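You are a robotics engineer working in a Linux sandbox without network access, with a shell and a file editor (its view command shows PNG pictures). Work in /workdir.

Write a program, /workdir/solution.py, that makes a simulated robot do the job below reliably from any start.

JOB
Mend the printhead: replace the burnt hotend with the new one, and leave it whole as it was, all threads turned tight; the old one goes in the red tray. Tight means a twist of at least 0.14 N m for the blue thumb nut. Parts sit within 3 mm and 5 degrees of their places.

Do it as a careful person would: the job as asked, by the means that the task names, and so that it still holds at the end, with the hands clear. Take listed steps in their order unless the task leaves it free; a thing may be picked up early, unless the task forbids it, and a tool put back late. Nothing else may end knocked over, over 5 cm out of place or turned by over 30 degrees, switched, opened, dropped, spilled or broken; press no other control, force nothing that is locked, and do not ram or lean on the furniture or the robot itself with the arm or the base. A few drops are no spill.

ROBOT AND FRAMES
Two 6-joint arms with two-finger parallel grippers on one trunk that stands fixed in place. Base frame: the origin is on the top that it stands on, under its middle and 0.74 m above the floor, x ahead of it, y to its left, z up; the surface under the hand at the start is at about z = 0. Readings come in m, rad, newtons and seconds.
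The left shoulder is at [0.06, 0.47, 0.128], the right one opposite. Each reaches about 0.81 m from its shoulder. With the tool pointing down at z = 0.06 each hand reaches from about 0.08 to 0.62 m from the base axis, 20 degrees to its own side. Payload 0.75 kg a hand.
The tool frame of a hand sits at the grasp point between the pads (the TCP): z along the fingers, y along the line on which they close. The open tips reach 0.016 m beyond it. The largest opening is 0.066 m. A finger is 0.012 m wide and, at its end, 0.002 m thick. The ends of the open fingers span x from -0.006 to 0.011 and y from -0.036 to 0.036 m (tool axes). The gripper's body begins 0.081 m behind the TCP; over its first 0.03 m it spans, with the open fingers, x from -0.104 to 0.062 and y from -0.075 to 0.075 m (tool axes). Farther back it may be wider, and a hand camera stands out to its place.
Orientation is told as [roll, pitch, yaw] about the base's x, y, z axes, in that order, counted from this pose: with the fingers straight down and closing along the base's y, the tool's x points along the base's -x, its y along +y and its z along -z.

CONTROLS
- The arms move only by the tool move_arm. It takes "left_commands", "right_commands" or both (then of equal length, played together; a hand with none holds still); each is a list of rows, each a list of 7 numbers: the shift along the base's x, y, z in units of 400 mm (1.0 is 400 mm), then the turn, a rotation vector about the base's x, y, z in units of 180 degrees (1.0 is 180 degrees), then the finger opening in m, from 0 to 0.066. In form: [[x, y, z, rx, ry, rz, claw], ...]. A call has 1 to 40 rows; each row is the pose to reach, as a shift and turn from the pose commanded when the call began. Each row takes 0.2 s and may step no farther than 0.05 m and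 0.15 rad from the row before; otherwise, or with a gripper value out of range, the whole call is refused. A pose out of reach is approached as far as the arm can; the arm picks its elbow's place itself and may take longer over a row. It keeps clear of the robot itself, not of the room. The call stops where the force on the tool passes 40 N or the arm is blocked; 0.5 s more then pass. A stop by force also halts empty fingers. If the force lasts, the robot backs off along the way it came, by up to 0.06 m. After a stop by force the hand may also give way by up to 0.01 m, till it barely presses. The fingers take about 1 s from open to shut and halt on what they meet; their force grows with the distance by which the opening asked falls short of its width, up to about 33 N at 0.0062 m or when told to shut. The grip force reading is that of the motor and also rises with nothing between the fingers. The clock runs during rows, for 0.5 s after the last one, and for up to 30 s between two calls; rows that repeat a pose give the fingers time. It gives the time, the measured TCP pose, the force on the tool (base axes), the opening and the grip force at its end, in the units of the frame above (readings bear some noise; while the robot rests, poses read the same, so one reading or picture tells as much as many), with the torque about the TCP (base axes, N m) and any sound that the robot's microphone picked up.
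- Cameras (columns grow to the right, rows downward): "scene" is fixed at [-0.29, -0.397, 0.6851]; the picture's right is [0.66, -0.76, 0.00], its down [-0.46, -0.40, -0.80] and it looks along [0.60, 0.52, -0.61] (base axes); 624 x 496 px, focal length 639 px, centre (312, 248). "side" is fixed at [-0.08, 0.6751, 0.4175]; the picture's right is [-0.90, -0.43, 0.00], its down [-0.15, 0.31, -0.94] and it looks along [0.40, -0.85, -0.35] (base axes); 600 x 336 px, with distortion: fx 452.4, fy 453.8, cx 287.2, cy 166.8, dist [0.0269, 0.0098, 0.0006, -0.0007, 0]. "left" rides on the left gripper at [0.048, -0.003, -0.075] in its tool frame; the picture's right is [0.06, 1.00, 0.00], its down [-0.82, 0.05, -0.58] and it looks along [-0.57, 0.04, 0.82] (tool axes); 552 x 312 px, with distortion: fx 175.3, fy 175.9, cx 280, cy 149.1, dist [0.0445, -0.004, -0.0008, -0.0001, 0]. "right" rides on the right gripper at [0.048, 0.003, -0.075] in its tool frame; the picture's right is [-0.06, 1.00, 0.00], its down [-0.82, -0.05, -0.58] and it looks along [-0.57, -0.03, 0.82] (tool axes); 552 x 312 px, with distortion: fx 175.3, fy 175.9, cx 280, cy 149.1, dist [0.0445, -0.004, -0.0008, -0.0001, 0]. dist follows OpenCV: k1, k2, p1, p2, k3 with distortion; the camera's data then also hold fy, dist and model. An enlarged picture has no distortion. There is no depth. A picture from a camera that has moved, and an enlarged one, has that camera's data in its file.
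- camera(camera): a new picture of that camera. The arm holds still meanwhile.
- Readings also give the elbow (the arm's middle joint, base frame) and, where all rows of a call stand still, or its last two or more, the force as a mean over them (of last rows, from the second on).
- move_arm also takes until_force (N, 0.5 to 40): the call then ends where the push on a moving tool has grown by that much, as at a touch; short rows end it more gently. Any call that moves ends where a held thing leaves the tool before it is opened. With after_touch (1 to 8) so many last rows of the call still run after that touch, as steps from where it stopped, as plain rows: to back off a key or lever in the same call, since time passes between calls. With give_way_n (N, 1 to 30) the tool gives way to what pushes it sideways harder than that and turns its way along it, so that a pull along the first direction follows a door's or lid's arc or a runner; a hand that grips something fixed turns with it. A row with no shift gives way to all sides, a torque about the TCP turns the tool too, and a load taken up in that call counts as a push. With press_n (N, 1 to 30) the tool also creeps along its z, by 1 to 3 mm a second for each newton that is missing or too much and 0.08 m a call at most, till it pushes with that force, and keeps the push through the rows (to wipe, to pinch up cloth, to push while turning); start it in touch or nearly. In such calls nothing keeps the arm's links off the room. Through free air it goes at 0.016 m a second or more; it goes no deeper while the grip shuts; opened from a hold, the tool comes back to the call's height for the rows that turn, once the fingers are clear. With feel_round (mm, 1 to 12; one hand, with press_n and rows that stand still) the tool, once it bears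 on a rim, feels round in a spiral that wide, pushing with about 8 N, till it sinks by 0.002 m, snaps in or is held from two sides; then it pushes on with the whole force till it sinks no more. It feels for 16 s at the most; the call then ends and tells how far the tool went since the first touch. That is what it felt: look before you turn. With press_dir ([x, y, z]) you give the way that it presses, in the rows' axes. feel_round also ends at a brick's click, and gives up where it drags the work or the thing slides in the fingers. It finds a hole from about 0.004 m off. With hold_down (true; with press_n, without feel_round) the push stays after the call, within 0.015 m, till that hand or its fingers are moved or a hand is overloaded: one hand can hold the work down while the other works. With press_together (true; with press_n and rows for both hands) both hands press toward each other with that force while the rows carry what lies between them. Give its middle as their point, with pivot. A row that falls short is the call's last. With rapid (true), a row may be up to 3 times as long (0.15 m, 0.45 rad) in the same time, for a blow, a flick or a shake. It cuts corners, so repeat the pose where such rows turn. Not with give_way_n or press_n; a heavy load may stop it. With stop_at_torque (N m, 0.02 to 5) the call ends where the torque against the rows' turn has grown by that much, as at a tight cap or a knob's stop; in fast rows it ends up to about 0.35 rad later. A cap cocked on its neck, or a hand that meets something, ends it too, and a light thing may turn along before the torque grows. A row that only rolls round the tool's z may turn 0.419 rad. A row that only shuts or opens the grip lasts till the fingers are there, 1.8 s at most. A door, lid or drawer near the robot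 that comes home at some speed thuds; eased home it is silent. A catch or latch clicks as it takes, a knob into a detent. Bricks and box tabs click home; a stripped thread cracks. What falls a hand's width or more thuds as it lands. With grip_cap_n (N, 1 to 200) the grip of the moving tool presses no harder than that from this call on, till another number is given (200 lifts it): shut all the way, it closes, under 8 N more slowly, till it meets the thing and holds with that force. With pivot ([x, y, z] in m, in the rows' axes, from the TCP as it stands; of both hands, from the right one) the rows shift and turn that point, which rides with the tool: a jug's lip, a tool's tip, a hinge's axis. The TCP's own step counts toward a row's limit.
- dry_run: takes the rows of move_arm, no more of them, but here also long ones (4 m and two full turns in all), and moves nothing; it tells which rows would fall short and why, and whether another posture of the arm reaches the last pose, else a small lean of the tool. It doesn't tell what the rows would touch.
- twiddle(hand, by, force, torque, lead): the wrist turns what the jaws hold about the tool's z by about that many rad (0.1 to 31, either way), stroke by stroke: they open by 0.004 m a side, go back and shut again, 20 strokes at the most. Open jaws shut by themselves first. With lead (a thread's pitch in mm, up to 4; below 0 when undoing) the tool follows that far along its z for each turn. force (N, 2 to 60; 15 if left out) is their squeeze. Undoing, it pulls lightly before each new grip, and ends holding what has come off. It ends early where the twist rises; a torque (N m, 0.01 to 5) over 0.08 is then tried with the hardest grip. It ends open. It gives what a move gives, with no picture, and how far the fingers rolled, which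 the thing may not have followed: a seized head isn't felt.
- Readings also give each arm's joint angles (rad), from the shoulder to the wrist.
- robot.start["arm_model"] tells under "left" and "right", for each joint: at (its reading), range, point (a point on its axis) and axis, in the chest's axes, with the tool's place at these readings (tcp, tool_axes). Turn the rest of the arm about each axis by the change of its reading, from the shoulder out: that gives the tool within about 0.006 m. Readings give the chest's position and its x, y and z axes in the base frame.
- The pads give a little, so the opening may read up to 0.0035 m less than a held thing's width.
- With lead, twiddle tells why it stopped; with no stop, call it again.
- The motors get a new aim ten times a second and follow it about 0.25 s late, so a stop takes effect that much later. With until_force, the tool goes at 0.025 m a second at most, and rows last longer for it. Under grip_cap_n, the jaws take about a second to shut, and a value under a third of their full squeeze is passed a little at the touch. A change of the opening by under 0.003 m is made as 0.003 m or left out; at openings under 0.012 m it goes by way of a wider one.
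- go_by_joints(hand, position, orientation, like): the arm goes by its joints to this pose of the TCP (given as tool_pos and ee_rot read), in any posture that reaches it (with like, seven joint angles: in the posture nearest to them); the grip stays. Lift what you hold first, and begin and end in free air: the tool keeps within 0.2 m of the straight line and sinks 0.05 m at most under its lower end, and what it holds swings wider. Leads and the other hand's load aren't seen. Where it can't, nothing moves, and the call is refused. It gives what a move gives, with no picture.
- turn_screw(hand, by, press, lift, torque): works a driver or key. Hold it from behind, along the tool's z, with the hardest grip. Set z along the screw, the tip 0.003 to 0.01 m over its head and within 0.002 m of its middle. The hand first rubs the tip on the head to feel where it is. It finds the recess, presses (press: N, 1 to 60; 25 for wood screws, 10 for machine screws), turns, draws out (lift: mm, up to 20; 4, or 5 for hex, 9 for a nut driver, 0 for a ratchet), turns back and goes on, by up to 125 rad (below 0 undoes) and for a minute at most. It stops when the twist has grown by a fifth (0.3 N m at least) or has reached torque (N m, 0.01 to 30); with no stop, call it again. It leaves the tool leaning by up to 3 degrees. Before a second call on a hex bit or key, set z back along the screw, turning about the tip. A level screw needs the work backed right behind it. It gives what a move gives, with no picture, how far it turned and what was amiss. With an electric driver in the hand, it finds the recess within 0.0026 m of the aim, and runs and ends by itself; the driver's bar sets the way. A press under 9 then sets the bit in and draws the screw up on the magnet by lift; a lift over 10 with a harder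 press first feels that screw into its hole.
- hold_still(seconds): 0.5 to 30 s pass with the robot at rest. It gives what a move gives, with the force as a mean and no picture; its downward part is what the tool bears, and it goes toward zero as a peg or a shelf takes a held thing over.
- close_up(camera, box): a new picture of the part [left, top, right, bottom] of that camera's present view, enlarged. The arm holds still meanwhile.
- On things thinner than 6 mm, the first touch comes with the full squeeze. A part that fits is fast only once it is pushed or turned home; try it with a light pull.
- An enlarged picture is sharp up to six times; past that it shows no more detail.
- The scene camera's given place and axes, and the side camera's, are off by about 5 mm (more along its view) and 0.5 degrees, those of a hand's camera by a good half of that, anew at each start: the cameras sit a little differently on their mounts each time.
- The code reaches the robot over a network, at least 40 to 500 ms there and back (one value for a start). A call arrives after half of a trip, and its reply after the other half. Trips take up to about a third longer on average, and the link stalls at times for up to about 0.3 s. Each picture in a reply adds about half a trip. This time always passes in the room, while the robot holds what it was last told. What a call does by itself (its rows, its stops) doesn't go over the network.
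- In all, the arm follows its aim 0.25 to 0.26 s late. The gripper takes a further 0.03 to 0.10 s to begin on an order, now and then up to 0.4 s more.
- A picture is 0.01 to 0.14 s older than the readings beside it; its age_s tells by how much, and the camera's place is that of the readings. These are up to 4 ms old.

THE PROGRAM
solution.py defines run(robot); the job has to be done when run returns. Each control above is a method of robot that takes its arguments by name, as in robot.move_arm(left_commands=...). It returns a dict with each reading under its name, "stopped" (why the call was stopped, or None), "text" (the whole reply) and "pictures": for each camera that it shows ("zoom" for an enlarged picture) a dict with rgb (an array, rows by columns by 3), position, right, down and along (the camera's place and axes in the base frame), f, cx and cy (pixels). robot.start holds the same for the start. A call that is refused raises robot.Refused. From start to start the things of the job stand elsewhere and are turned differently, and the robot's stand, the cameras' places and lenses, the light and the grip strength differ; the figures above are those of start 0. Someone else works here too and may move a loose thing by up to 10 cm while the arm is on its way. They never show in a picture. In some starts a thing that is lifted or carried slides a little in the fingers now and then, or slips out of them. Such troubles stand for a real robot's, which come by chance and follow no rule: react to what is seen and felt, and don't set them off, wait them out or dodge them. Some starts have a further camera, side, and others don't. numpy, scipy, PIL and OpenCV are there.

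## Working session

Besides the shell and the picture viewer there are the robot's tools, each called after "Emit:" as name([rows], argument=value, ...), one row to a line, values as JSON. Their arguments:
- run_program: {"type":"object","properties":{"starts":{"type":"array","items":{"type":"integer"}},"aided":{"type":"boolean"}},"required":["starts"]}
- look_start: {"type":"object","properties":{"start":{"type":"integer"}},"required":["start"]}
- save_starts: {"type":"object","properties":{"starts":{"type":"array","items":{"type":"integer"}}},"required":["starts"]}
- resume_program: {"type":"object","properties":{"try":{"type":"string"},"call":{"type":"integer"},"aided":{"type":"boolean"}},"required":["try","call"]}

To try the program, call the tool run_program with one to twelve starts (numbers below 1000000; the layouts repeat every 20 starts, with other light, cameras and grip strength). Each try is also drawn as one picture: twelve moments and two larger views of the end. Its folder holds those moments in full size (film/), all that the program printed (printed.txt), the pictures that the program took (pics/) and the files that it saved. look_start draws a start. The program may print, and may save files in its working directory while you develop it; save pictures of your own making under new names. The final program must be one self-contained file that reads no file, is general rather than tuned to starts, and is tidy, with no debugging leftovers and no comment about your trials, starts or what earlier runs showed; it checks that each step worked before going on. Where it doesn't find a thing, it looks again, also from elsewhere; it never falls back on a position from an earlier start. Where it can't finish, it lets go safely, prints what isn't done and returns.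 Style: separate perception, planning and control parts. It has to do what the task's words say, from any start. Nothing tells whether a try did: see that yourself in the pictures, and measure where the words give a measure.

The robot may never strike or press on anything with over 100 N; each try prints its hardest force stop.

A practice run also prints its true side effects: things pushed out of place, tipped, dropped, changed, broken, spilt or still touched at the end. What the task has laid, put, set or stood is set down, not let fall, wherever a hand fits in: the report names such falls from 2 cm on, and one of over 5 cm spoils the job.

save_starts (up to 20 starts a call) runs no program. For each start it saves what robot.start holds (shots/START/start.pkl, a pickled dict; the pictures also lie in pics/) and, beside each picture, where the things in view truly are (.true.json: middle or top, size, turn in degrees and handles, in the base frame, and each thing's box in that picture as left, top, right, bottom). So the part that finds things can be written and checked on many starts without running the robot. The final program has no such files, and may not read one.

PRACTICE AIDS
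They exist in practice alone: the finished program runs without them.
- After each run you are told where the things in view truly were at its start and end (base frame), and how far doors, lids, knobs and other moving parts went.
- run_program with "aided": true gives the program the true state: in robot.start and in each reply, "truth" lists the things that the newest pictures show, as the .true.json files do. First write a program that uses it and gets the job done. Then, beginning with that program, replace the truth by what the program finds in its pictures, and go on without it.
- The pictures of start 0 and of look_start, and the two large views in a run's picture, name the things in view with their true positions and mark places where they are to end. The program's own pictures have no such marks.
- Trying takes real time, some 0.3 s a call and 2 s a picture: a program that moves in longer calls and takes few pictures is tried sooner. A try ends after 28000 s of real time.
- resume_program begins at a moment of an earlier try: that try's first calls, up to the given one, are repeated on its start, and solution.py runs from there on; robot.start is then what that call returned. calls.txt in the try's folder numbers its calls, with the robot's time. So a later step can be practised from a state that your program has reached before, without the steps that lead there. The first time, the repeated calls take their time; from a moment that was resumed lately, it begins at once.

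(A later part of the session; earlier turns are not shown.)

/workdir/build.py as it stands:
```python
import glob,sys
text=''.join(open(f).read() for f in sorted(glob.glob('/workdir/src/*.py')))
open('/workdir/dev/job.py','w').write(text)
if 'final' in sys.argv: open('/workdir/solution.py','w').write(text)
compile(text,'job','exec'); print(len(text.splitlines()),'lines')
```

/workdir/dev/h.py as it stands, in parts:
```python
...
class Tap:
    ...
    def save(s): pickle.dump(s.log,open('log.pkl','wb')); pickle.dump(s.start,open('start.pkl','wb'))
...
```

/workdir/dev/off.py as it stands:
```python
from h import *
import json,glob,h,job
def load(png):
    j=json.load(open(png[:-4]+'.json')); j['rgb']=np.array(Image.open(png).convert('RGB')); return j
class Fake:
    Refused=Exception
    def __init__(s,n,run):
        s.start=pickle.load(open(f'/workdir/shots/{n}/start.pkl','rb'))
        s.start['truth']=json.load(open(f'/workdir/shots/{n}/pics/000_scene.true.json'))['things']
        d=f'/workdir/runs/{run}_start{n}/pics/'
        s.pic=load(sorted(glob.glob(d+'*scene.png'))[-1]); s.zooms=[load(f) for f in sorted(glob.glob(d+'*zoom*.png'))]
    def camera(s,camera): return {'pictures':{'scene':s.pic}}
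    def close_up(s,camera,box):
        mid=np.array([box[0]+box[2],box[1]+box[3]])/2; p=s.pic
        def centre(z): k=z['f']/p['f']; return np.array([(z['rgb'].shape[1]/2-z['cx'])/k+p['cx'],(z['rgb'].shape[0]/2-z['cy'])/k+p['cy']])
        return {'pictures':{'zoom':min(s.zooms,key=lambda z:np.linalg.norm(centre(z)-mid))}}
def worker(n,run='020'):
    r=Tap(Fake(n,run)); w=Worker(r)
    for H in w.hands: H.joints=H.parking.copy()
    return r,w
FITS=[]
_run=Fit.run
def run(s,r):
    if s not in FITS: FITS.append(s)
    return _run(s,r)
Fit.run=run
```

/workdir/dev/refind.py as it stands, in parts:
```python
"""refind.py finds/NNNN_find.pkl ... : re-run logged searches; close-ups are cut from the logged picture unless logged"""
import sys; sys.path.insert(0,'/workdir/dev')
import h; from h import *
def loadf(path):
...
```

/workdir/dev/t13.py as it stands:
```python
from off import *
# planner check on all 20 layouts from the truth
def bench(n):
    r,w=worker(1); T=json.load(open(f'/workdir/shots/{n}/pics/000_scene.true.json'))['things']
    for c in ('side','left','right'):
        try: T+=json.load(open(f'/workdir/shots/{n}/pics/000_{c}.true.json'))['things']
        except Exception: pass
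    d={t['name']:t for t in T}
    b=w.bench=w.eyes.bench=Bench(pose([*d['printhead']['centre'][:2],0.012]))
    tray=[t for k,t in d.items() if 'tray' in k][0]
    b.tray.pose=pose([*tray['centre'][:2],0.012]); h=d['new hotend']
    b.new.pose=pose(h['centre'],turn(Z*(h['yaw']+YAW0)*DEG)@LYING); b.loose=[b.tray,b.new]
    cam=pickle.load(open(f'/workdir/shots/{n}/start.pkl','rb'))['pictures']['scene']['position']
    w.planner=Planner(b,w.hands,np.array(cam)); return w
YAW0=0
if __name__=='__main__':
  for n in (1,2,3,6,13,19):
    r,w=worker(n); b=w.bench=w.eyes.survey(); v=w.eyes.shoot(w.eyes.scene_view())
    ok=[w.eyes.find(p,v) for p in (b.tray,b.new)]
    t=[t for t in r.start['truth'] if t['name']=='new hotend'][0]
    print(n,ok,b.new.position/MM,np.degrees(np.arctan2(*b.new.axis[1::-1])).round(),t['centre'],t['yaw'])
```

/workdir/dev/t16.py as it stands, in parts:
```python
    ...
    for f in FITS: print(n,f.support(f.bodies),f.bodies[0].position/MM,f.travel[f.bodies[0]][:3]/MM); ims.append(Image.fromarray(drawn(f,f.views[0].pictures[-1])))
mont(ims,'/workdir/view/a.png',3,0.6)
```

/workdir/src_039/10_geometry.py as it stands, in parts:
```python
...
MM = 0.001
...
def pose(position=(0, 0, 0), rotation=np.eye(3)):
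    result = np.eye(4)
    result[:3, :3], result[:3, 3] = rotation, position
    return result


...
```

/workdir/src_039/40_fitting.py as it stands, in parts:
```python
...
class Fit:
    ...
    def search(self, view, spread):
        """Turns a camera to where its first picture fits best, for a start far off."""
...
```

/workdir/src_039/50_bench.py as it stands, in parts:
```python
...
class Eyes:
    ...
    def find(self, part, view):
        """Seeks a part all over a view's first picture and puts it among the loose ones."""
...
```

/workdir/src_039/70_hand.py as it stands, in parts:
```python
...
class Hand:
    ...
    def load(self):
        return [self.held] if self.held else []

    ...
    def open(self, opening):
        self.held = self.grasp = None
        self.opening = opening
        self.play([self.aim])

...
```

```bash
cd /workdir; export OMP_NUM_THREADS=1 OPENBLAS_NUM_THREADS=1; python3 dev/refind.py $(grep -n hotend /tmp/finds_new.txt | cut -d: -f1 | while read n; do sed -n ${n}p /tmp/finds.txt; done) > /tmp/finds_039.txt; cp src_037/*.py src/; python3 build.py; python3 dev/t65.py old; cp src_039/*.py src/; python3 build.py; cat > dev/t66.py <<'E'
import pickle,numpy as np,re
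np.set_printoptions(precision=1,suppress=True)
(Ro,Fo),(Rn,Fn)=(pickle.load(open(f'/tmp/other_{t}.pkl','rb')) for t in ('old','new'))
s=lambda p:p.split('runs/')[1].replace('_start','_')
for name in ('new hotend','burnt hotend'):
    for t,R in (('old',Ro),('new',Rn)):
        r=[x for x in R if x[1]==name]; e=np.array([np.linalg.norm(x[3]-x[4]-.5*np.array([0,0,0])) for x in r if not x[2]]); print(name,t,len(r),'bad',sum(x[2] for x in r),'med',np.nanmedian(e).round(2),'share',np.mean([x[6][0]/max(x[6][1],1) for x in r if not x[2]]).round(3))
for a,b in zip(Ro,Rn):
    if a[2]!=b[2] or np.linalg.norm(a[3]-b[3])>1.5 or a[5]@b[5]<np.cos(.07): print(s(a[0]),a[1][:5],'T',a[4],'old',a[2],a[3],a[6],'new',b[2],b[3],b[6],f'{np.degrees(np.arccos(min(1,a[5]@b[5]))):.0f}d')
fo={x[0]:x for x in Fo}; print(len(Fo),len(Fn))
for b in Fn:
    a=fo.get(b[0])
    if a and a[2]!=b[2]: print(s(b[0]),a[1:],b[2:])
for k in('still_there','find_seated'):
  for name in ('new hotend','burnt hotend'):
    for res in (True,False):
        print(k,name,res,*[(lambda v:f'n{len(v)} {min(v):.2f}..{max(v):.2f}' if v else '-')([x[3][0][0]/x[3][0][1] for x in F if k in x[0] and x[1]==name and x[2]==res and x[3] and x[3][0][1]>=20]) for F in (Fo,Fn)],sep=' | ')
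old={tuple(l.split()[:4]):l for l in open('/tmp/finds_new.txt')}
for l in open('/tmp/finds_039.txt'):
    a=old[tuple(l.split()[:4])]; P=lambda x:(re.search(r'True \[(.*?)\]',x) or None)
    if bool(P(a))!=bool(P(l)) or P(a) and np.abs(np.array(P(a).group(1).split(),float)-np.array(P(l).group(1).split(),float)).max()>2: print('O',a,'N',l,end='')
E
python3 dev/t66.py; wc -l /tmp/finds_039.txt
```

```text
2088 lines
2089 lines
new hotend old 392 bad 4 med 5.16 share 0.979
new hotend new 392 bad 3 med 5.16 share 0.965
burnt hotend old 161 bad 3 med 5.49 share 1.254
burnt hotend new 161 bad 3 med 5.42 share 1.135
034_100/looks/0309.pkl burnt T [ 269. -190.   27.] old 0 [ 272.8 -194.    26. ] (157, 165) new 1 [ 272.4 -188.7   26.6] (10, 187) 1d
034_102/looks/0293.pkl burnt T [ 219. -129.   27.] old 1 [ 210.8 -129.1   26.8] (14, 145) new 0 [ 210.7 -123.2   26. ] (118, 162) 1d
034_102/looks/0361.pkl new h T [312. -95.  34.] old 0 [303.7 -87.5  33.6] (67, 67) new 0 [303.8 -92.2  31.8] (90, 90) 4d
034_105/looks/0374.pkl new h T [255. 286.  42.] old 0 [248.9 300.   40.3] (64, 65) new 0 [249.2 295.1  42. ] (86, 88) 5d
035_121/looks/0408.pkl new h T [285.  69. 112.] old 0 [280.5  69.6 109.9] (64, 66) new 0 [280.6  69.1 111.6] (100, 102) 2d
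035_122/looks/0337.pkl burnt T [ 248. -256.   12.] old 0 [ 253.9 -258.9    9.7] (168, 155) new 0 [ 253.8 -259.1    8.8] (191, 161) 4d
035_131/looks/0371.pkl new h T [254. 310.  42.] old 0 [254.7 314.5  40.3] (66, 71) new 0 [255.3 304.8  43.7] (88, 89) 8d
035_139/looks/0384.pkl new h T [277. 300.  42.] old 0 [285.9 303.5  40.3] (34, 34) new 0 [280.9 303.5  41.8] (55, 55) 4d
036_121/looks/0414.pkl new h T [282.  70. 113.] old 0 [277.6  72.2 109.3] (68, 71) new 0 [277.8  72.  111. ] (98, 107) 3d
036_124/looks/0346.pkl new h T [145. 190.  11.] old 1 [152.1 185.2  10.6] (6, 110) new 0 [149.2 197.1  11.1] (78, 111) 180d
036_125/looks/0358.pkl new h T [260. 246.  41.] old 0 [277.6 238.3  42. ] (77, 77) new 0 [279.4 240.2  40.6] (115, 116) 3d
036_130/looks/0323.pkl burnt T [ 270. -179.   27.] old 1 [ 270.3 -183.4   26.7] (7, 166) new 0 [ 269.8 -177.    26.3] (121, 190) 1d
036_138/looks/0522.pkl burnt T [ 271. -192.   27.] old 0 [ 277.3 -195.2   26.6] (106, 166) new 1 [ 272.5 -188.6   27.1] (15, 193) 177d
038_304/looks/0294.pkl burnt T [ 278. -235.   27.] old 0 [ 272.1 -240.7   27.7] (119, 144) new 0 [ 272.8 -246.    26.1] (124, 155) 2d
553 553
still_there | new hotend | True | n197 0.77..1.00 | n234 0.77..1.00
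still_there | new hotend | False | - | -
still_there | burnt hotend | True | n246 0.64..1.69 | n254 0.53..1.40
still_there | burnt hotend | False | n2 0.23..0.29 | n2 0.22..0.42
find_seated | new hotend | True | - | -
find_seated | new hotend | False | n12 0.00..0.00 | n12 0.00..0.00
find_seated | burnt hotend | True | - | -
find_seated | burnt hotend | False | n8 0.12..0.45 | n8 0.00..0.11
O 035_start137/0320 burnt hotend scene True [ 190 -110   23] t90 T[ 194 -113   27] t90  6.3s
 N 035_start137/0320 burnt hotend scene False  t62 T[ 194 -113   27] t90  5.8s
62 /tmp/finds_039.txt
```

```bash
cd /workdir; export OMP_NUM_THREADS=1 OPENBLAS_NUM_THREADS=1; cat > dev/t67.py <<'E'
import sys; sys.path.insert(0,'/workdir/dev')
import h; from h import *
import refind
e,(part,view),zooms,truth=refind.loadf(sys.argv[1]); m=e._match
def match(*x): r=m(*x); print(r[:2],r.pose[:3,3]/MM,r.pose[:3,2]*57); return r
e._match=match
print(e.find(part,view),e.faked); print(part.radius)
Image.fromarray(zooms[0].rgb).save('/workdir/view/a.png')
E
python3 dev/t67.py runs/035_start137/finds/0320_find.pkl;  cp src_037/*.py src/; python3 build.py; python3 dev/t67.py runs/035_start137/finds/0320_find.pkl; cp src_039/*.py src/; python3 build.py; grep burnt /tmp/finds_039.txt
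```

```text
(0, 31) [ -96.5 -560.3   10.9] [-28.5 -49.4   0. ]
(0, 30) [ -98.1 -555.7   14.2] [-26.4 -48.2  15.3]
(0, 30) [ -98.1 -555.7   14.2] [-26.4 -48.2  15.3]
(4, 7) [326.  356.7  22.9] [-2. 57.  0.]
(11, 11) [328.5 355.   24.5] [18.1 53.5  7.9]
(11, 11) [329.6 354.4  24.2] [21.2 52.4  7.4]
(14, 18) [316.  342.5  51.4] [ 54.1 -17.9   0. ]
(24, 30) [ 189.7 -109.6   22.9] [  9.1 -56.3  -0. ]
False False
0.033041381265149106
2088 lines
(0, 31) [ -96.5 -560.3   10.9] [ -0. -57.   0.]
(0, 30) [ -98.6 -554.5   15. ] [ -5.2 -54.   17.5]
(0, 30) [ -98.6 -554.5   15. ] [ -5.2 -54.   17.5]
(9, 10) [327.5 355.8  22.9] [28.8 49.2  0. ]
(12, 11) [327.1 355.7  22.8] [26.3 50.4  3.9]
(11, 11) [325.5 356.2  22.9] [24.9 51.1  4.5]
(14, 18) [316.  342.4  51.3] [ 54.1 -18.    0. ]
(26, 30) [ 189.9 -109.7   22.9] [  9.5 -56.2   0. ]
(26, 30) [ 190.  -109.8   22.9] [  9.1 -56.3   0. ]
(26, 34) [ 191.7 -119.8   22.9] [-4.  56.9 -0. ]
True False
0.033041381265149106
2089 lines
035_start120/0324 burnt hotend scene True [ 285 -177   27] t90 T[ 276 -183   27] t90  7.7s
035_start122/0333 burnt hotend scene True [ 253 -258   11] t90 T[ 248 -256   12] t79  5.3s
035_start132/0311 burnt hotend scene True [227  -3  23] t90 T[217  -1  26] t75  4.9s
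035_start132/0365 burnt hotend scene True [135  27  11] t90 T[126  27  11] t90  4.5s
035_start137/0320 burnt hotend scene False  t62 T[ 194 -113   27] t90  5.8s
036_start126/0282 burnt hotend scene True [ 249 -171   27] t90 T[ 243 -166   27] t90  3.7s
036_start130/0333 burnt hotend scene True [ 270 -177   27] t90 T[ 270 -179   27] t90  4.9s
```

View /workdir/view/a.png

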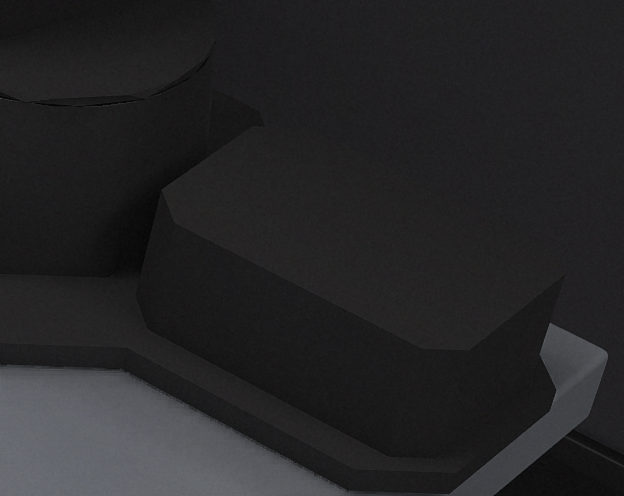

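```bash
cd /workdir; grep -l "DROP burnt" runs/03[56]*/log.txt; for r in 035_start120 036_start126 036_start130; do echo $r; grep -n "burnt" runs/$r/log.txt | grep "==\|DROP\|find\|gone\|TROUBLE" | cut -c1-160; done; grep -h "left the tool" runs/03[2-8]*/log.txt | wc -l; for f in $(grep -l "left the tool" runs/0[23]*/log.txt); do grep -B3 "TROUBLE.*left the tool" $f | grep -o "| [a-z]* [a-z]*\|TROUBLE" | tr '\n' ' '; echo $f; done | head -50
```

```text
runs/035_start122/log.txt
runs/035_start132/log.txt
runs/035_start137/log.txt
runs/036_start126/log.txt
runs/036_start138/log.txt
035_start120
55: 271   431 == scrap burnt hotend
63: 312   492 TROUBLE the burnt hotend is not where it was expected
65: 319   499 <gone> burnt hotend
66: 320   499 <find_seated> burnt hotend False cpu 0.1
67: 324   499 <find> burnt hotend scene True [ 284.9 -177.2   26.9] [ -0.6 -57.3   0. ] cpu 6.7
036_start126
55: 250   368 == scrap burnt hotend
60: 268   408 DROP burnt hotend [ -25.2 -197.7  145.6] z[-13.4  55.2   7.9]
63: 280   417 <find_seated> burnt hotend False cpu 0.1
64: 282   417 <find> burnt hotend scene True [ 248.5 -170.9   26.9] [-8.9 56.6  0. ] cpu 5.6
036_start130
61: 288   482 == scrap burnt hotend
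69: 323   545 TROUBLE the burnt hotend is not where it was expected
71: 330   555 <gone> burnt hotend
72: 331   555 <find_seated> burnt hotend False cpu 0.2
73: 333   555 <find> burnt hotend scene True [ 269.8 -177.    26.9] [57.3  0.2 -0. ] cpu 6.1
6
runs/021_start19/log.txt
runs/021_start2/log.txt
| thumb nut | thumb nut | thumb nut TROUBLE runs/028_start1/log.txt
| thumb nut | thumb nut TROUBLE runs/028_start19/log.txt
| new hotend | new hotend | new hotend TROUBLE runs/030_start5/log.txt
| thumb nut | thumb nut | thumb nut TROUBLE runs/032_start114/log.txt
| burnt hotend | burnt hotend | burnt hotend TROUBLE | new hotend | new hotend | new hotend TROUBLE runs/035_start132/log.txt
| thumb nut | thumb nut | thumb nut TROUBLE | new hotend | new hotend | new hotend TROUBLE runs/036_start125/log.txt
| new hotend | new hotend | new hotend TROUBLE runs/038_start303/log.txt
```

```bash
cd /workdir; diff -r src_037 src; diff -r src src_039 && python3 build.py final
```

```text
diff -r src_037/30_things.py src/30_things.py
30a31
>          rod(12.3, (60.2, 60.3), "black", sides=20, error=ROUGH),
41c42
<             rod(10.9, (-8, 17.5), paint),
---
>             rod(10.95, (-8, 17.5), paint),
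43c44
<             rod(3, (29.5, 30.5), "black", sides=12, error=ROUGH)]
---
>             rod(3.15, (29.5, 30.5), "black", sides=20)]
2089 lines
```

Emit:
run_program(starts=[310,311,312,313,314,315,316,317,318,319])

```text
start 310: the program ran to its end; ended at 873 s after 762 calls; force stops 0; side effects: none; picture: runs/039_start310/film.png
truly, at the start (base frame, m): new hotend middle [0.224, 0.173, 0.023], turned -128.0 degrees; orange fan cover middle [0.285, 0.02, 0.087], turned -90.0 degrees; blue thumb nut middle [0.285, 0.058, 0.108], turned -90.0 degrees; blue thumb nut middle [0.285, -0.018, 0.108], turned -90.0 degrees; burnt hotend middle [0.285, 0.02, 0.074], turned -90.0 degrees; head scrap top [0.27, -0.185, 0.016], turned -90.0 degrees; red tray middle [0.27, -0.185, 0.024], turned -90.0 degrees; printhead middle [0.285, 0.02, 0.06], turned -90.0 degrees; printhead kit board middle [0.3, 0.02, 0.019], turned -90.0 degrees; leaflet middle [0.557, -0.043, 0.133], turned -93.0 degrees; blue cloth middle [0.314, 0.465, 0.023], its own corners [[0.237, 0.489, 0.001], [0.244, 0.376, 0.007], [0.391, 0.499, 0.001], [0.298, 0.526, 0.018]], 21% lying open
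truly, at the end (base frame, m): new hotend middle [0.286, 0.02, 0.074], turned 11.0 degrees; orange fan cover middle [0.285, 0.021, 0.087], turned -90.0 degrees; blue thumb nut middle [0.286, 0.058, 0.108], turned -136.0 degrees; blue thumb nut middle [0.285, -0.018, 0.108], turned 92.0 degrees; burnt hotend middle [0.277, -0.185, 0.027], turned -1.0 degrees; head scrap top [0.27, -0.185, 0.016], turned -90.0 degrees; blue cloth middle [0.314, 0.465, 0.023], its own corners [[0.237, 0.489, 0.001], [0.244, 0.376, 0.007], [0.391, 0.499, 0.001], [0.298, 0.526, 0.018]], 21% lying open; leaflet middle [0.594, -0.9, 0.333], turned -90.0 degrees; red tray middle [0.27, -0.185, 0.024], turned -90.0 degrees
Trouble: the new hotend slid in the fingers.
The hotend is replaced, the cover is on and both nuts are tight.

start 311: the program ran to its end; ended at 892 s after 387 calls; force stops 0; side effects: none; picture: runs/039_start311/film.png
truly, at the start (base frame, m): new hotend middle [0.076, 0.078, 0.011], turned 89.0 degrees; orange fan cover middle [0.235, 0.07, 0.087], turned -90.0 degrees; blue thumb nut middle [0.235, 0.108, 0.108], turned -90.0 degrees; blue thumb nut middle [0.235, 0.032, 0.108], turned -90.0 degrees; burnt hotend middle [0.235, 0.07, 0.074], turned -90.0 degrees; head scrap top [0.22, -0.135, 0.016], turned -90.0 degrees; leaflet middle [0.515, -0.02, 0.133], turned -90.0 degrees; red tray middle [0.22, -0.135, 0.024], turned -90.0 degrees; printhead middle [0.235, 0.07, 0.06], turned -90.0 degrees; printhead kit board middle [0.25, 0.07, 0.019], turned -90.0 degrees; blue cloth middle [0.264, 0.515, 0.023], its own corners [[0.187, 0.539, 0.001], [0.194, 0.426, 0.007], [0.341, 0.549, 0.001], [0.248, 0.576, 0.018]], 21% lying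 open
truly, at the end (base frame, m): new hotend middle [0.124, 0.157, 0.011], turned 169.0 degrees; orange fan cover middle [0.302, 0.201, 0.027], turned 120.0 degrees; blue thumb nut middle [0.182, 0.178, 0.019], turned -26.0 degrees; blue thumb nut middle [0.23, 0.177, 0.019], turned -56.0 degrees; burnt hotend middle [0.219, -0.129, 0.027], turned 90.0 degrees; head scrap top [0.22, -0.135, 0.016], turned -90.0 degrees; blue cloth middle [0.264, 0.515, 0.023], its own corners [[0.187, 0.539, 0.001], [0.194, 0.426, 0.007], [0.341, 0.549, 0.001], [0.248, 0.576, 0.018]], 21% lying open; leaflet middle [0.544, -0.85, 0.333], turned -90.0 degrees
Trouble: the new hotend is not where it was expected.
Trouble: neither hand can move the new hotend.
Trouble: neither hand can move the new hotend.
Trouble: neither hand can move the new hotend.
Trouble: neither hand can move the new hotend.
Trouble: neither hand can move the new hotend.
Trouble: neither hand can move the new hotend.
Trouble: neither hand can move the new hotend.
Trouble: neither hand can move the new hotend.
Trouble: neither hand can move the new hotend.
Not done: fit the new hotend; fit the fan cover; screw a thumb nut tight; screw a thumb nut tight

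start 312: the program ran to its end; ended at 1356 s after 781 calls; force stops 0; side effects: none; picture: runs/039_start312/film.png
truly, at the start (base frame, m): new hotend middle [0.148, 0.193, 0.011], turned 84.0 degrees; orange fan cover middle [0.285, 0.02, 0.087], turned -90.0 degrees; blue thumb nut middle [0.285, 0.058, 0.108], turned -90.0 degrees; blue thumb nut middle [0.285, -0.018, 0.108], turned -90.0 degrees; burnt hotend middle [0.285, 0.02, 0.074], turned -90.0 degrees; head scrap top [0.27, -0.185, 0.016], turned -90.0 degrees; printhead middle [0.285, 0.02, 0.06], turned -90.0 degrees; red tray middle [0.27, -0.185, 0.024], turned -90.0 degrees; printhead kit board middle [0.3, 0.02, 0.019], turned -90.0 degrees; leaflet middle [0.603, -0.045, 0.133], turned -88.0 degrees; blue cloth middle [0.314, 0.465, 0.023], its own corners [[0.237, 0.488, 0.001], [0.244, 0.376, 0.007], [0.391, 0.499, 0.001], [0.298, 0.526, 0.018]], 21% lying open
truly, at the end (base frame, m): new hotend middle [0.286, 0.02, 0.074], turned -103.0 degrees; orange fan cover middle [0.286, 0.02, 0.087], turned -90.0 degrees; blue thumb nut middle [0.286, 0.058, 0.108], turned 105.0 degrees; blue thumb nut middle [0.286, -0.018, 0.108], turned 99.0 degrees; burnt hotend middle [0.27, -0.184, 0.027], turned 2.0 degrees; head scrap top [0.27, -0.185, 0.016], turned -90.0 degrees; blue cloth middle [0.314, 0.465, 0.023], its own corners [[0.237, 0.488, 0.001], [0.244, 0.376, 0.007], [0.391, 0.499, 0.001], [0.298, 0.526, 0.018]], 21% lying open; leaflet middle [0.594, -0.9, 0.333], turned -90.0 degrees; red tray middle [0.27, -0.185, 0.024], turned -90.0 degrees
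The hotend is replaced, the cover is on and both nuts are tight.

start 313: the program ran to its end; ended at 1358 s after 908 calls; force stops 0; side effects: none; picture: runs/039_start313/film.png
truly, at the start (base frame, m): new hotend middle [0.028, 0.231, 0.011], turned -10.0 degrees; orange fan cover middle [0.235, 0.02, 0.087], turned -90.0 degrees; blue thumb nut middle [0.235, 0.058, 0.108], turned -90.0 degrees; blue thumb nut middle [0.235, -0.018, 0.108], turned -90.0 degrees; burnt hotend middle [0.235, 0.02, 0.074], turned -90.0 degrees; head scrap top [0.22, -0.185, 0.016], turned -90.0 degrees; printhead middle [0.235, 0.02, 0.06], turned -90.0 degrees; red tray middle [0.22, -0.185, 0.024], turned -90.0 degrees; printhead kit board middle [0.25, 0.02, 0.019], turned -90.0 degrees; leaflet middle [0.53, 0.011, 0.133], turned -95.0 degrees; blue cloth middle [0.264, 0.465, 0.023], its own corners [[0.187, 0.489, 0.001], [0.194, 0.376, 0.007], [0.341, 0.499, 0.001], [0.248, 0.526, 0.018]], 21% lying open
truly, at the end (base frame, m): new hotend middle [0.235, 0.02, 0.074], turned 128.0 degrees; orange fan cover middle [0.235, 0.02, 0.087], turned -90.0 degrees; blue thumb nut middle [0.235, 0.058, 0.108], turned 101.0 degrees; blue thumb nut middle [0.235, -0.018, 0.108], turned -101.0 degrees; burnt hotend middle [0.22, -0.179, 0.027], turned 90.0 degrees; head scrap top [0.22, -0.185, 0.016], turned -90.0 degrees; blue cloth middle [0.264, 0.465, 0.023], its own corners [[0.187, 0.489, 0.001], [0.194, 0.376, 0.007], [0.341, 0.499, 0.001], [0.248, 0.526, 0.018]], 21% lying open; leaflet middle [0.544, -0.9, 0.333], turned -90.0 degrees
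Trouble: the arm stopped: stopped in row 5 (left hand): the held thing left the tool; the commanded pose is now the measured one.
Trouble: the thumb nut is not where it was expected.
The hotend is replaced, the cover is on and both nuts are tight.

start 314: the program ran to its end; ended at 1190 s after 886 calls; force stops 0; side effects: none; picture: runs/039_start314/film.png
truly, at the start (base frame, m): new hotend middle [0.228, 0.206, 0.023], turned 140.0 degrees; orange fan cover middle [0.285, 0.02, 0.087], turned -90.0 degrees; blue thumb nut middle [0.285, 0.058, 0.108], turned -90.0 degrees; blue thumb nut middle [0.285, -0.018, 0.108], turned -90.0 degrees; burnt hotend middle [0.285, 0.02, 0.074], turned -90.0 degrees; head scrap top [0.27, -0.185, 0.016], turned -90.0 degrees; printhead middle [0.285, 0.02, 0.06], turned -90.0 degrees; red tray middle [0.27, -0.185, 0.024], turned -90.0 degrees; printhead kit board middle [0.3, 0.02, 0.019], turned -90.0 degrees; leaflet middle [0.599, -0.075, 0.133], turned -84.0 degrees; blue cloth middle [0.314, 0.465, 0.023], its own corners [[0.237, 0.488, 0.001], [0.244, 0.376, 0.007], [0.391, 0.499, 0.001], [0.298, 0.526, 0.018]], 21% lying open
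truly, at the end (base frame, m): new hotend middle [0.286, 0.019, 0.074], turned 31.0 degrees; orange fan cover middle [0.286, 0.019, 0.087], turned -90.0 degrees; blue thumb nut middle [0.286, 0.057, 0.108], turned 102.0 degrees; blue thumb nut middle [0.285, -0.019, 0.108], turned -76.0 degrees; burnt hotend middle [0.277, -0.185, 0.027], turned -1.0 degrees; head scrap top [0.27, -0.185, 0.016], turned -90.0 degrees; blue cloth middle [0.314, 0.465, 0.023], its own corners [[0.237, 0.488, 0.001], [0.244, 0.376, 0.007], [0.391, 0.499, 0.001], [0.298, 0.526, 0.018]], 21% lying open; leaflet middle [0.594, -0.9, 0.333], turned -90.0 degrees; red tray middle [0.27, -0.185, 0.024], turned -90.0 degrees
Trouble: the new hotend is not where it was expected.
The hotend is replaced, the cover is on and both nuts are tight.

start 315: the program ran to its end; ended at 1229 s after 761 calls; force stops 0; side effects: none; picture: runs/039_start315/film.png
truly, at the start (base frame, m): new hotend middle [0.215, -0.029, 0.023], turned -167.0 degrees; orange fan cover middle [0.235, 0.07, 0.087], turned -90.0 degrees; blue thumb nut middle [0.235, 0.108, 0.108], turned -90.0 degrees; blue thumb nut middle [0.235, 0.032, 0.108], turned -90.0 degrees; burnt hotend middle [0.235, 0.07, 0.074], turned -90.0 degrees; head scrap top [0.22, -0.135, 0.016], turned -90.0 degrees; red tray middle [0.22, -0.135, 0.024], turned -90.0 degrees; leaflet middle [0.497, 0.062, 0.133], turned -88.0 degrees; printhead middle [0.235, 0.07, 0.06], turned -90.0 degrees; printhead kit board middle [0.25, 0.07, 0.019], turned -90.0 degrees; blue cloth middle [0.264, 0.515, 0.023], its own corners [[0.187, 0.538, 0.001], [0.194, 0.426, 0.007], [0.341, 0.549, 0.001], [0.248, 0.576, 0.018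]], 21% lying open
truly, at the end (base frame, m): new hotend middle [0.236, 0.07, 0.074], turned -169.0 degrees; orange fan cover middle [0.236, 0.069, 0.087], turned -90.0 degrees; blue thumb nut middle [0.235, 0.108, 0.108], turned 150.0 degrees; blue thumb nut middle [0.236, 0.032, 0.108], turned 102.0 degrees; burnt hotend middle [0.219, -0.141, 0.027], turned -90.0 degrees; head scrap top [0.22, -0.135, 0.016], turned -90.0 degrees; blue cloth middle [0.264, 0.515, 0.023], its own corners [[0.187, 0.538, 0.001], [0.194, 0.426, 0.007], [0.341, 0.549, 0.001], [0.248, 0.576, 0.018]], 21% lying open; leaflet middle [0.544, -0.85, 0.333], turned -90.0 degrees
The hotend is replaced, the cover is on and both nuts are tight.

start 316: the program ran to its end; ended at 1110 s after 820 calls; force stops 0; side effects: none; picture: runs/039_start316/film.png
truly, at the start (base frame, m): new hotend middle [0.217, 0.171, 0.023], turned -17.0 degrees; orange fan cover middle [0.285, 0.02, 0.087], turned -90.0 degrees; blue thumb nut middle [0.285, 0.058, 0.108], turned -90.0 degrees; blue thumb nut middle [0.285, -0.018, 0.108], turned -90.0 degrees; burnt hotend middle [0.285, 0.02, 0.074], turned -90.0 degrees; head scrap top [0.27, -0.185, 0.016], turned -90.0 degrees; red tray middle [0.27, -0.185, 0.024], turned -90.0 degrees; printhead middle [0.285, 0.02, 0.06], turned -90.0 degrees; printhead kit board middle [0.3, 0.02, 0.019], turned -90.0 degrees; leaflet middle [0.598, -0.089, 0.133], turned -87.0 degrees; blue cloth middle [0.314, 0.465, 0.023], its own corners [[0.237, 0.488, 0.001], [0.244, 0.376, 0.007], [0.391, 0.499, 0.001], [0.298, 0.526, 0.018]], 21% lying open
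truly, at the end (base frame, m): new hotend middle [0.285, 0.02, 0.074], turned 11.0 degrees; orange fan cover middle [0.286, 0.02, 0.087], turned -90.0 degrees; blue thumb nut middle [0.286, 0.058, 0.108], turned -40.0 degrees; blue thumb nut middle [0.285, -0.018, 0.108], turned 56.0 degrees; burnt hotend middle [0.277, -0.184, 0.027], turned 0.0 degrees; head scrap top [0.27, -0.185, 0.016], turned -90.0 degrees; blue cloth middle [0.314, 0.465, 0.023], its own corners [[0.237, 0.488, 0.001], [0.244, 0.376, 0.007], [0.391, 0.499, 0.001], [0.298, 0.526, 0.018]], 21% lying open; leaflet middle [0.594, -0.9, 0.333], turned -90.0 degrees; red tray middle [0.27, -0.185, 0.024], turned -90.0 degrees
The hotend is replaced, the cover is on and both nuts are tight.

start 317: the program ran to its end; ended at 1366 s after 963 calls; force stops 0; side effects: none; picture: runs/039_start317/film.png
truly, at the start (base frame, m): new hotend middle [0.228, 0.259, 0.024], turned 78.0 degrees; orange fan cover middle [0.235, 0.07, 0.087], turned -90.0 degrees; blue thumb nut middle [0.235, 0.108, 0.108], turned -90.0 degrees; blue thumb nut middle [0.235, 0.032, 0.108], turned -90.0 degrees; burnt hotend middle [0.235, 0.07, 0.074], turned -90.0 degrees; head scrap top [0.22, -0.135, 0.016], turned -90.0 degrees; printhead middle [0.235, 0.07, 0.06], turned -90.0 degrees; leaflet middle [0.52, 0.071, 0.133], turned -82.0 degrees; red tray middle [0.22, -0.135, 0.024], turned -90.0 degrees; printhead kit board middle [0.25, 0.07, 0.019], turned -90.0 degrees; blue cloth middle [0.264, 0.515, 0.023], its own corners [[0.187, 0.538, 0.001], [0.194, 0.426, 0.007], [0.341, 0.549, 0.001], [0.248, 0.576, 0.018]], 21% lying open
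truly, at the end (base frame, m): new hotend middle [0.235, 0.069, 0.074], turned -11.0 degrees; orange fan cover middle [0.235, 0.069, 0.087], turned -90.0 degrees; blue thumb nut middle [0.235, 0.108, 0.108], turned -111.0 degrees; blue thumb nut middle [0.235, 0.032, 0.108], turned 103.0 degrees; burnt hotend middle [0.218, -0.14, 0.027], turned -91.0 degrees; head scrap top [0.22, -0.135, 0.016], turned -90.0 degrees; blue cloth middle [0.264, 0.515, 0.023], its own corners [[0.187, 0.538, 0.001], [0.194, 0.426, 0.007], [0.341, 0.549, 0.001], [0.248, 0.576, 0.018]], 21% lying open; leaflet middle [0.544, -0.85, 0.333], turned -90.0 degrees
Trouble: the thumb nut slid in the fingers.
The hotend is replaced, the cover is on and both nuts are tight.

start 318: the program ran to its end; ended at 1010 s after 830 calls; force stops 0; side effects: none; picture: runs/039_start318/film.png
truly, at the start (base frame, m): new hotend middle [0.261, 0.149, 0.023], turned -44.0 degrees; orange fan cover middle [0.285, 0.02, 0.087], turned -90.0 degrees; blue thumb nut middle [0.285, 0.058, 0.108], turned -90.0 degrees; blue thumb nut middle [0.285, -0.018, 0.108], turned -90.0 degrees; burnt hotend middle [0.285, 0.02, 0.074], turned -90.0 degrees; head scrap top [0.27, -0.185, 0.016], turned -90.0 degrees; red tray middle [0.27, -0.185, 0.024], turned -90.0 degrees; printhead middle [0.285, 0.02, 0.06], turned -90.0 degrees; printhead kit board middle [0.3, 0.02, 0.019], turned -90.0 degrees; leaflet middle [0.574, 0.072, 0.133], turned -96.0 degrees; blue cloth middle [0.314, 0.465, 0.023], its own corners [[0.237, 0.488, 0.001], [0.244, 0.376, 0.007], [0.391, 0.499, 0.001], [0.298, 0.526, 0.018]], 21% lying open
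truly, at the end (base frame, m): new hotend middle [0.285, 0.019, 0.074], turned -12.0 degrees; orange fan cover middle [0.286, 0.019, 0.087], turned -90.0 degrees; blue thumb nut middle [0.286, 0.057, 0.108], turned 121.0 degrees; blue thumb nut middle [0.286, -0.019, 0.108], turned 36.0 degrees; burnt hotend middle [0.268, -0.18, 0.027], turned 90.0 degrees; head scrap top [0.27, -0.185, 0.016], turned -90.0 degrees; blue cloth middle [0.314, 0.465, 0.023], its own corners [[0.237, 0.488, 0.001], [0.244, 0.376, 0.007], [0.391, 0.499, 0.001], [0.298, 0.526, 0.018]], 21% lying open; leaflet middle [0.594, -0.9, 0.333], turned -90.0 degrees; red tray middle [0.27, -0.185, 0.024], turned -90.0 degrees
Trouble: the fan cover slid in the fingers.
The hotend is replaced, the cover is on and both nuts are tight.

start 319: the program ran to its end; ended at 1120 s after 849 calls; force stops 0; side effects: none; picture: runs/039_start319/film.png
truly, at the start (base frame, m): new hotend middle [0.104, 0.117, 0.011], turned 36.0 degrees; orange fan cover middle [0.235, 0.07, 0.087], turned -90.0 degrees; blue thumb nut middle [0.235, 0.108, 0.108], turned -90.0 degrees; blue thumb nut middle [0.235, 0.032, 0.108], turned -90.0 degrees; burnt hotend middle [0.235, 0.07, 0.074], turned -90.0 degrees; head scrap top [0.22, -0.135, 0.016], turned -90.0 degrees; red tray middle [0.22, -0.135, 0.024], turned -90.0 degrees; leaflet middle [0.541, -0.027, 0.133], turned -91.0 degrees; printhead middle [0.235, 0.07, 0.06], turned -90.0 degrees; printhead kit board middle [0.25, 0.07, 0.019], turned -90.0 degrees; blue cloth middle [0.264, 0.515, 0.023], its own corners [[0.187, 0.539, 0.001], [0.194, 0.426, 0.007], [0.341, 0.549, 0.001], [0.248, 0.576, 0.018]], 21% lying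 open
truly, at the end (base frame, m): new hotend middle [0.236, 0.069, 0.074], turned 107.0 degrees; orange fan cover middle [0.236, 0.069, 0.087], turned -90.0 degrees; blue thumb nut middle [0.235, 0.107, 0.108], turned -40.0 degrees; blue thumb nut middle [0.235, 0.031, 0.108], turned -48.0 degrees; burnt hotend middle [0.219, -0.129, 0.027], turned 90.0 degrees; head scrap top [0.22, -0.135, 0.016], turned -90.0 degrees; blue cloth middle [0.264, 0.515, 0.023], its own corners [[0.187, 0.539, 0.001], [0.194, 0.426, 0.007], [0.341, 0.549, 0.001], [0.248, 0.576, 0.018]], 21% lying open; leaflet middle [0.544, -0.85, 0.333], turned -90.0 degrees
Trouble: the arm stopped: stopped in row 6 (left hand): the held thing left the tool; the commanded pose is now the measured one.
Trouble: the thumb nut is not where it was expected.
The hotend is replaced, the cover is on and both nuts are tight.
```

View /workdir/runs/039_start311/film.png

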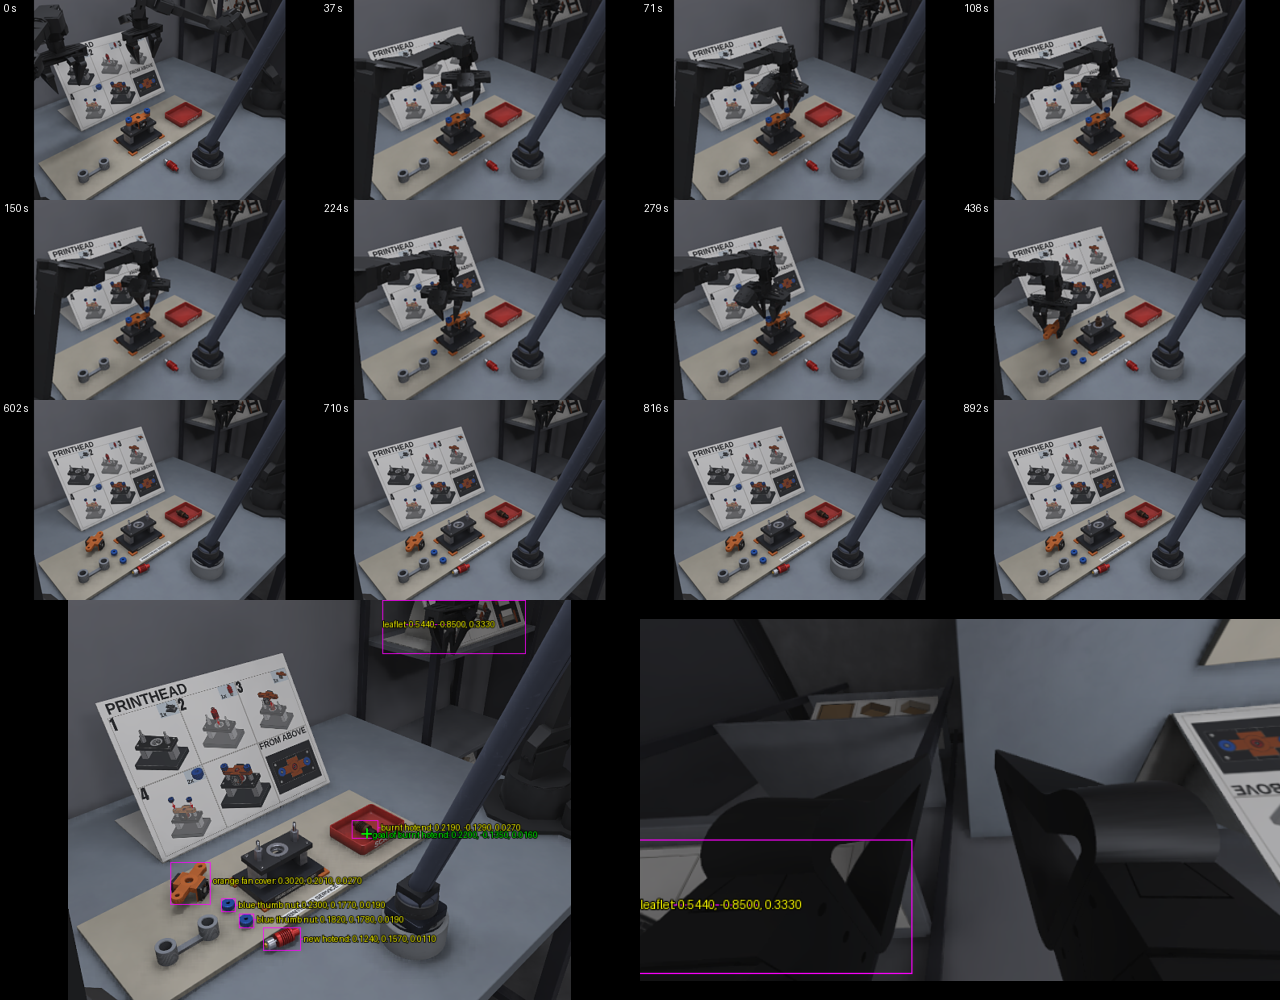

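```bash
cd /workdir; cp solution.py dev/final_039.py
awk '$1>=290' runs/039_start311/calls.txt | awk '{printf "%s:%s:%s ",$1,$2,substr($4,1,2)}'; echo; cat dev/t30.py
```

```text
290:531.0:ca 291:531.6:cl 292:532.2:cl 293:534.7:mo 294:536.9:mo 295:537.4:ca 296:538.0:cl 297:538.5:cl 298:548.3:mo 299:552.1:mo 300:552.4:cl 301:553.1:cl 302:553.7:cl 303:554.3:cl 304:555.0:cl 305:555.6:cl 306:581.5:mo 307:585.5:mo 308:585.9:ca 309:586.5:cl 310:587.2:cl 311:588.0:ca 312:597.5:mo 313:601.4:mo 314:601.8:ca 315:602.4:cl 316:603.3:cl 317:603.9:cl 318:604.5:cl 319:605.2:cl 320:605.8:cl 321:606.5:cl 322:607.1:ca 323:609.1:cl 324:639.7:ca 325:640.4:cl 326:641.2:cl 327:641.8:cl 328:642.4:cl 329:643.0:cl 330:643.7:cl 331:644.3:cl 332:674.9:ca 333:675.5:cl 334:676.4:cl 335:677.0:cl 336:677.6:cl 337:678.3:cl 338:678.9:cl 339:679.6:cl 340:710.4:ca 341:710.9:cl 342:711.8:cl 343:712.4:cl 344:713.1:cl 345:713.8:cl 346:714.4:cl 347:715.0:cl 348:745.6:ca 349:746.2:cl 350:747.0:cl 351:747.6:cl 352:748.2:cl 353:748.8:cl 354:749.5:cl 355:750.1:cl 356:780.7:ca 357:781.3:cl 358:782.2:cl 359:782.8:cl 360:783.5:cl 361:784.1:cl 362:784.8:cl 363:785.4:cl 364:816.1:ca 365:816.7:cl 366:817.5:cl 367:818.2:cl 368:818.9:cl 369:819.5:cl 370:820.2:cl 371:820.9:cl 372:851.5:ca 373:852.1:cl 374:852.9:cl 375:853.5:cl 376:854.2:cl 377:854.9:cl 378:855.6:cl 379:856.2:cl 380:886.9:ca 381:887.5:cl 382:888.5:cl 383:889.2:cl 384:889.9:cl 385:890.7:cl 386:891.3:cl 387:892.0:cl 
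"""planner test: t30.py first last [rand]"""
from t13 import *
import t13
from multiprocessing import Pool
def move(w,part,pl,pitches=False,**k):
    P,b=w.planner,w.bench; T=P.transfer(part,part.pose,pl,pitches,**k)
    if T.hand is None: return None
    H=T.hand; H.joints=H.parking.copy(); H.width=T.opening
    P.route(H,shifted(T.tool,Z*.045)); H.joints=H.chain.posture(T.tool); H.take(part); b.remove(part); H.width=T.width
    fr=P.place_for_load(H,pl)
    if fr is None: raise Trouble('nostance')
    c=fr@inverse(H.grasp); P.route(H,shifted(c,Z*.03)); H.joints=H.parking.copy(); H.held=None; part.pose=fr; b.loose.append(part)
    POSES.append((H.side,T.tool)); POSES.append((H.side,c))
    return f'{H.side[0]}{T.cost:.1f}'+'*'*(T.opening>T.width+.0141)
POSES=[]
def one(k):
    t13.YAW0=90 if k in (13,19) else -90; w=bench(k%20); b,P=w.bench,w.planner; out=[]; rng=np.random.default_rng(k); t0=time.time(); POSES.clear()
    try:
        def jog(part):
            home=part.position
            for _ in range(200):
                g=home+turn(Z*rng.uniform(0,7))@X*rng.uniform(.03,.1); b.remove(part); g[2]=b.height_under(g[None])[0]
                fr=part.resting(turn(Z*rng.uniform(0,7))@LYING,g); o=[x for x in b.bodies if x not in (b.board,b.table)]+[Body('f',[*BOARD[1:],*BOARD_EDGES],b.board.pose)]
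                if g[2]<.013 and g[0]>.03 and gap([part.at(fr)],o)>.004: part.pose=fr; break
            b.loose.append(part)
        if k>=20: jog(b.new)
        out.append('N@'+str((carry(inverse(b.stand.pose),b.new.position)/MM).round().astype(int)[:2].tolist())+f' y{np.degrees(np.arctan2(*b.new.axis[1::-1])):.0f}')
        for nut in b.nuts: r=move(w,nut,P.free_places(nut,UPRIGHT),True); out+=['NUT FAIL'] if r is None else []
        out.append('C:'+str(move(w,b.cover,P.free_places(b.cover,UPRIGHT))))
        out.append('B:'+str(move(w,b.burnt,P.tray_places(b.burnt))))
        goal=[(0,b.seat(b.new))]
        for att in range(4):
            r=move(w,b.new,goal,grace=min(att,1))
            if r: break
            for n,pl in enumerate(P.stopovers(b.new,goal,False)):
                s=move(w,b.new,pl) or move(w,b.new,pl,grace=1,approaches=STRAIGHT+ASKEW)
                if s: break
            out.append(f'S{n}:{s}'+str((carry(inverse(b.stand.pose),b.new.position)/MM).round().astype(int)[:2].tolist()))
            if not s: break
        out.append(f'N:{r}')
        b.remove(b.new); b.built_in.append(b.new)
        r=move(w,b.cover,[(0,b.seat(b.cover))]); b.remove(b.cover); b.built_in.append(b.cover); out+=['COVER BACK FAIL']*(r is None)
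        for nut in b.nuts: r=move(w,nut,[(0,b.seat(nut))],True); b.remove(nut); b.built_in.append(nut); out+=['NUT BACK FAIL']*(r is None)
    except Trouble as e: out.append('FAIL '+str(e))
    return f"{k} {' '.join(out)} {time.time()-t0:.0f}s",list(POSES)
if __name__=='__main__':
    allp=[]
    with Pool(2) as Q:
        for r,p in Q.imap(one,range(int(sys.argv[1]),int(sys.argv[2]))): print(r,flush=True); allp+=p
    pickle.dump(allp,open(f'/tmp/poses_{sys.argv[1]}.pkl','wb'))
```

```bash
cd /workdir; sed -n 1,60p dev/t13.py | cut -c1-220
```

```text
from off import *
# planner check on all 20 layouts from the truth
def bench(n):
    r,w=worker(1); T=json.load(open(f'/workdir/shots/{n}/pics/000_scene.true.json'))['things']
    for c in ('side','left','right'):
        try: T+=json.load(open(f'/workdir/shots/{n}/pics/000_{c}.true.json'))['things']
        except Exception: pass
    d={t['name']:t for t in T}
    b=w.bench=w.eyes.bench=Bench(pose([*d['printhead']['centre'][:2],0.012]))
    tray=[t for k,t in d.items() if 'tray' in k][0]
    b.tray.pose=pose([*tray['centre'][:2],0.012]); h=d['new hotend']
    b.new.pose=pose(h['centre'],turn(Z*(h['yaw']+YAW0)*DEG)@LYING); b.loose=[b.tray,b.new]
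    cam=pickle.load(open(f'/workdir/shots/{n}/start.pkl','rb'))['pictures']['scene']['position']
    w.planner=Planner(b,w.hands,np.array(cam)); return w
YAW0=0
if __name__=='__main__':
  for n in (1,2,3,6,13,19):
    r,w=worker(n); b=w.bench=w.eyes.survey(); v=w.eyes.shoot(w.eyes.scene_view())
    ok=[w.eyes.find(p,v) for p in (b.tray,b.new)]
    t=[t for t in r.start['truth'] if t['name']=='new hotend'][0]
    print(n,ok,b.new.position/MM,np.degrees(np.arctan2(*b.new.axis[1::-1])).round(),t['centre'],t['yaw'])
```

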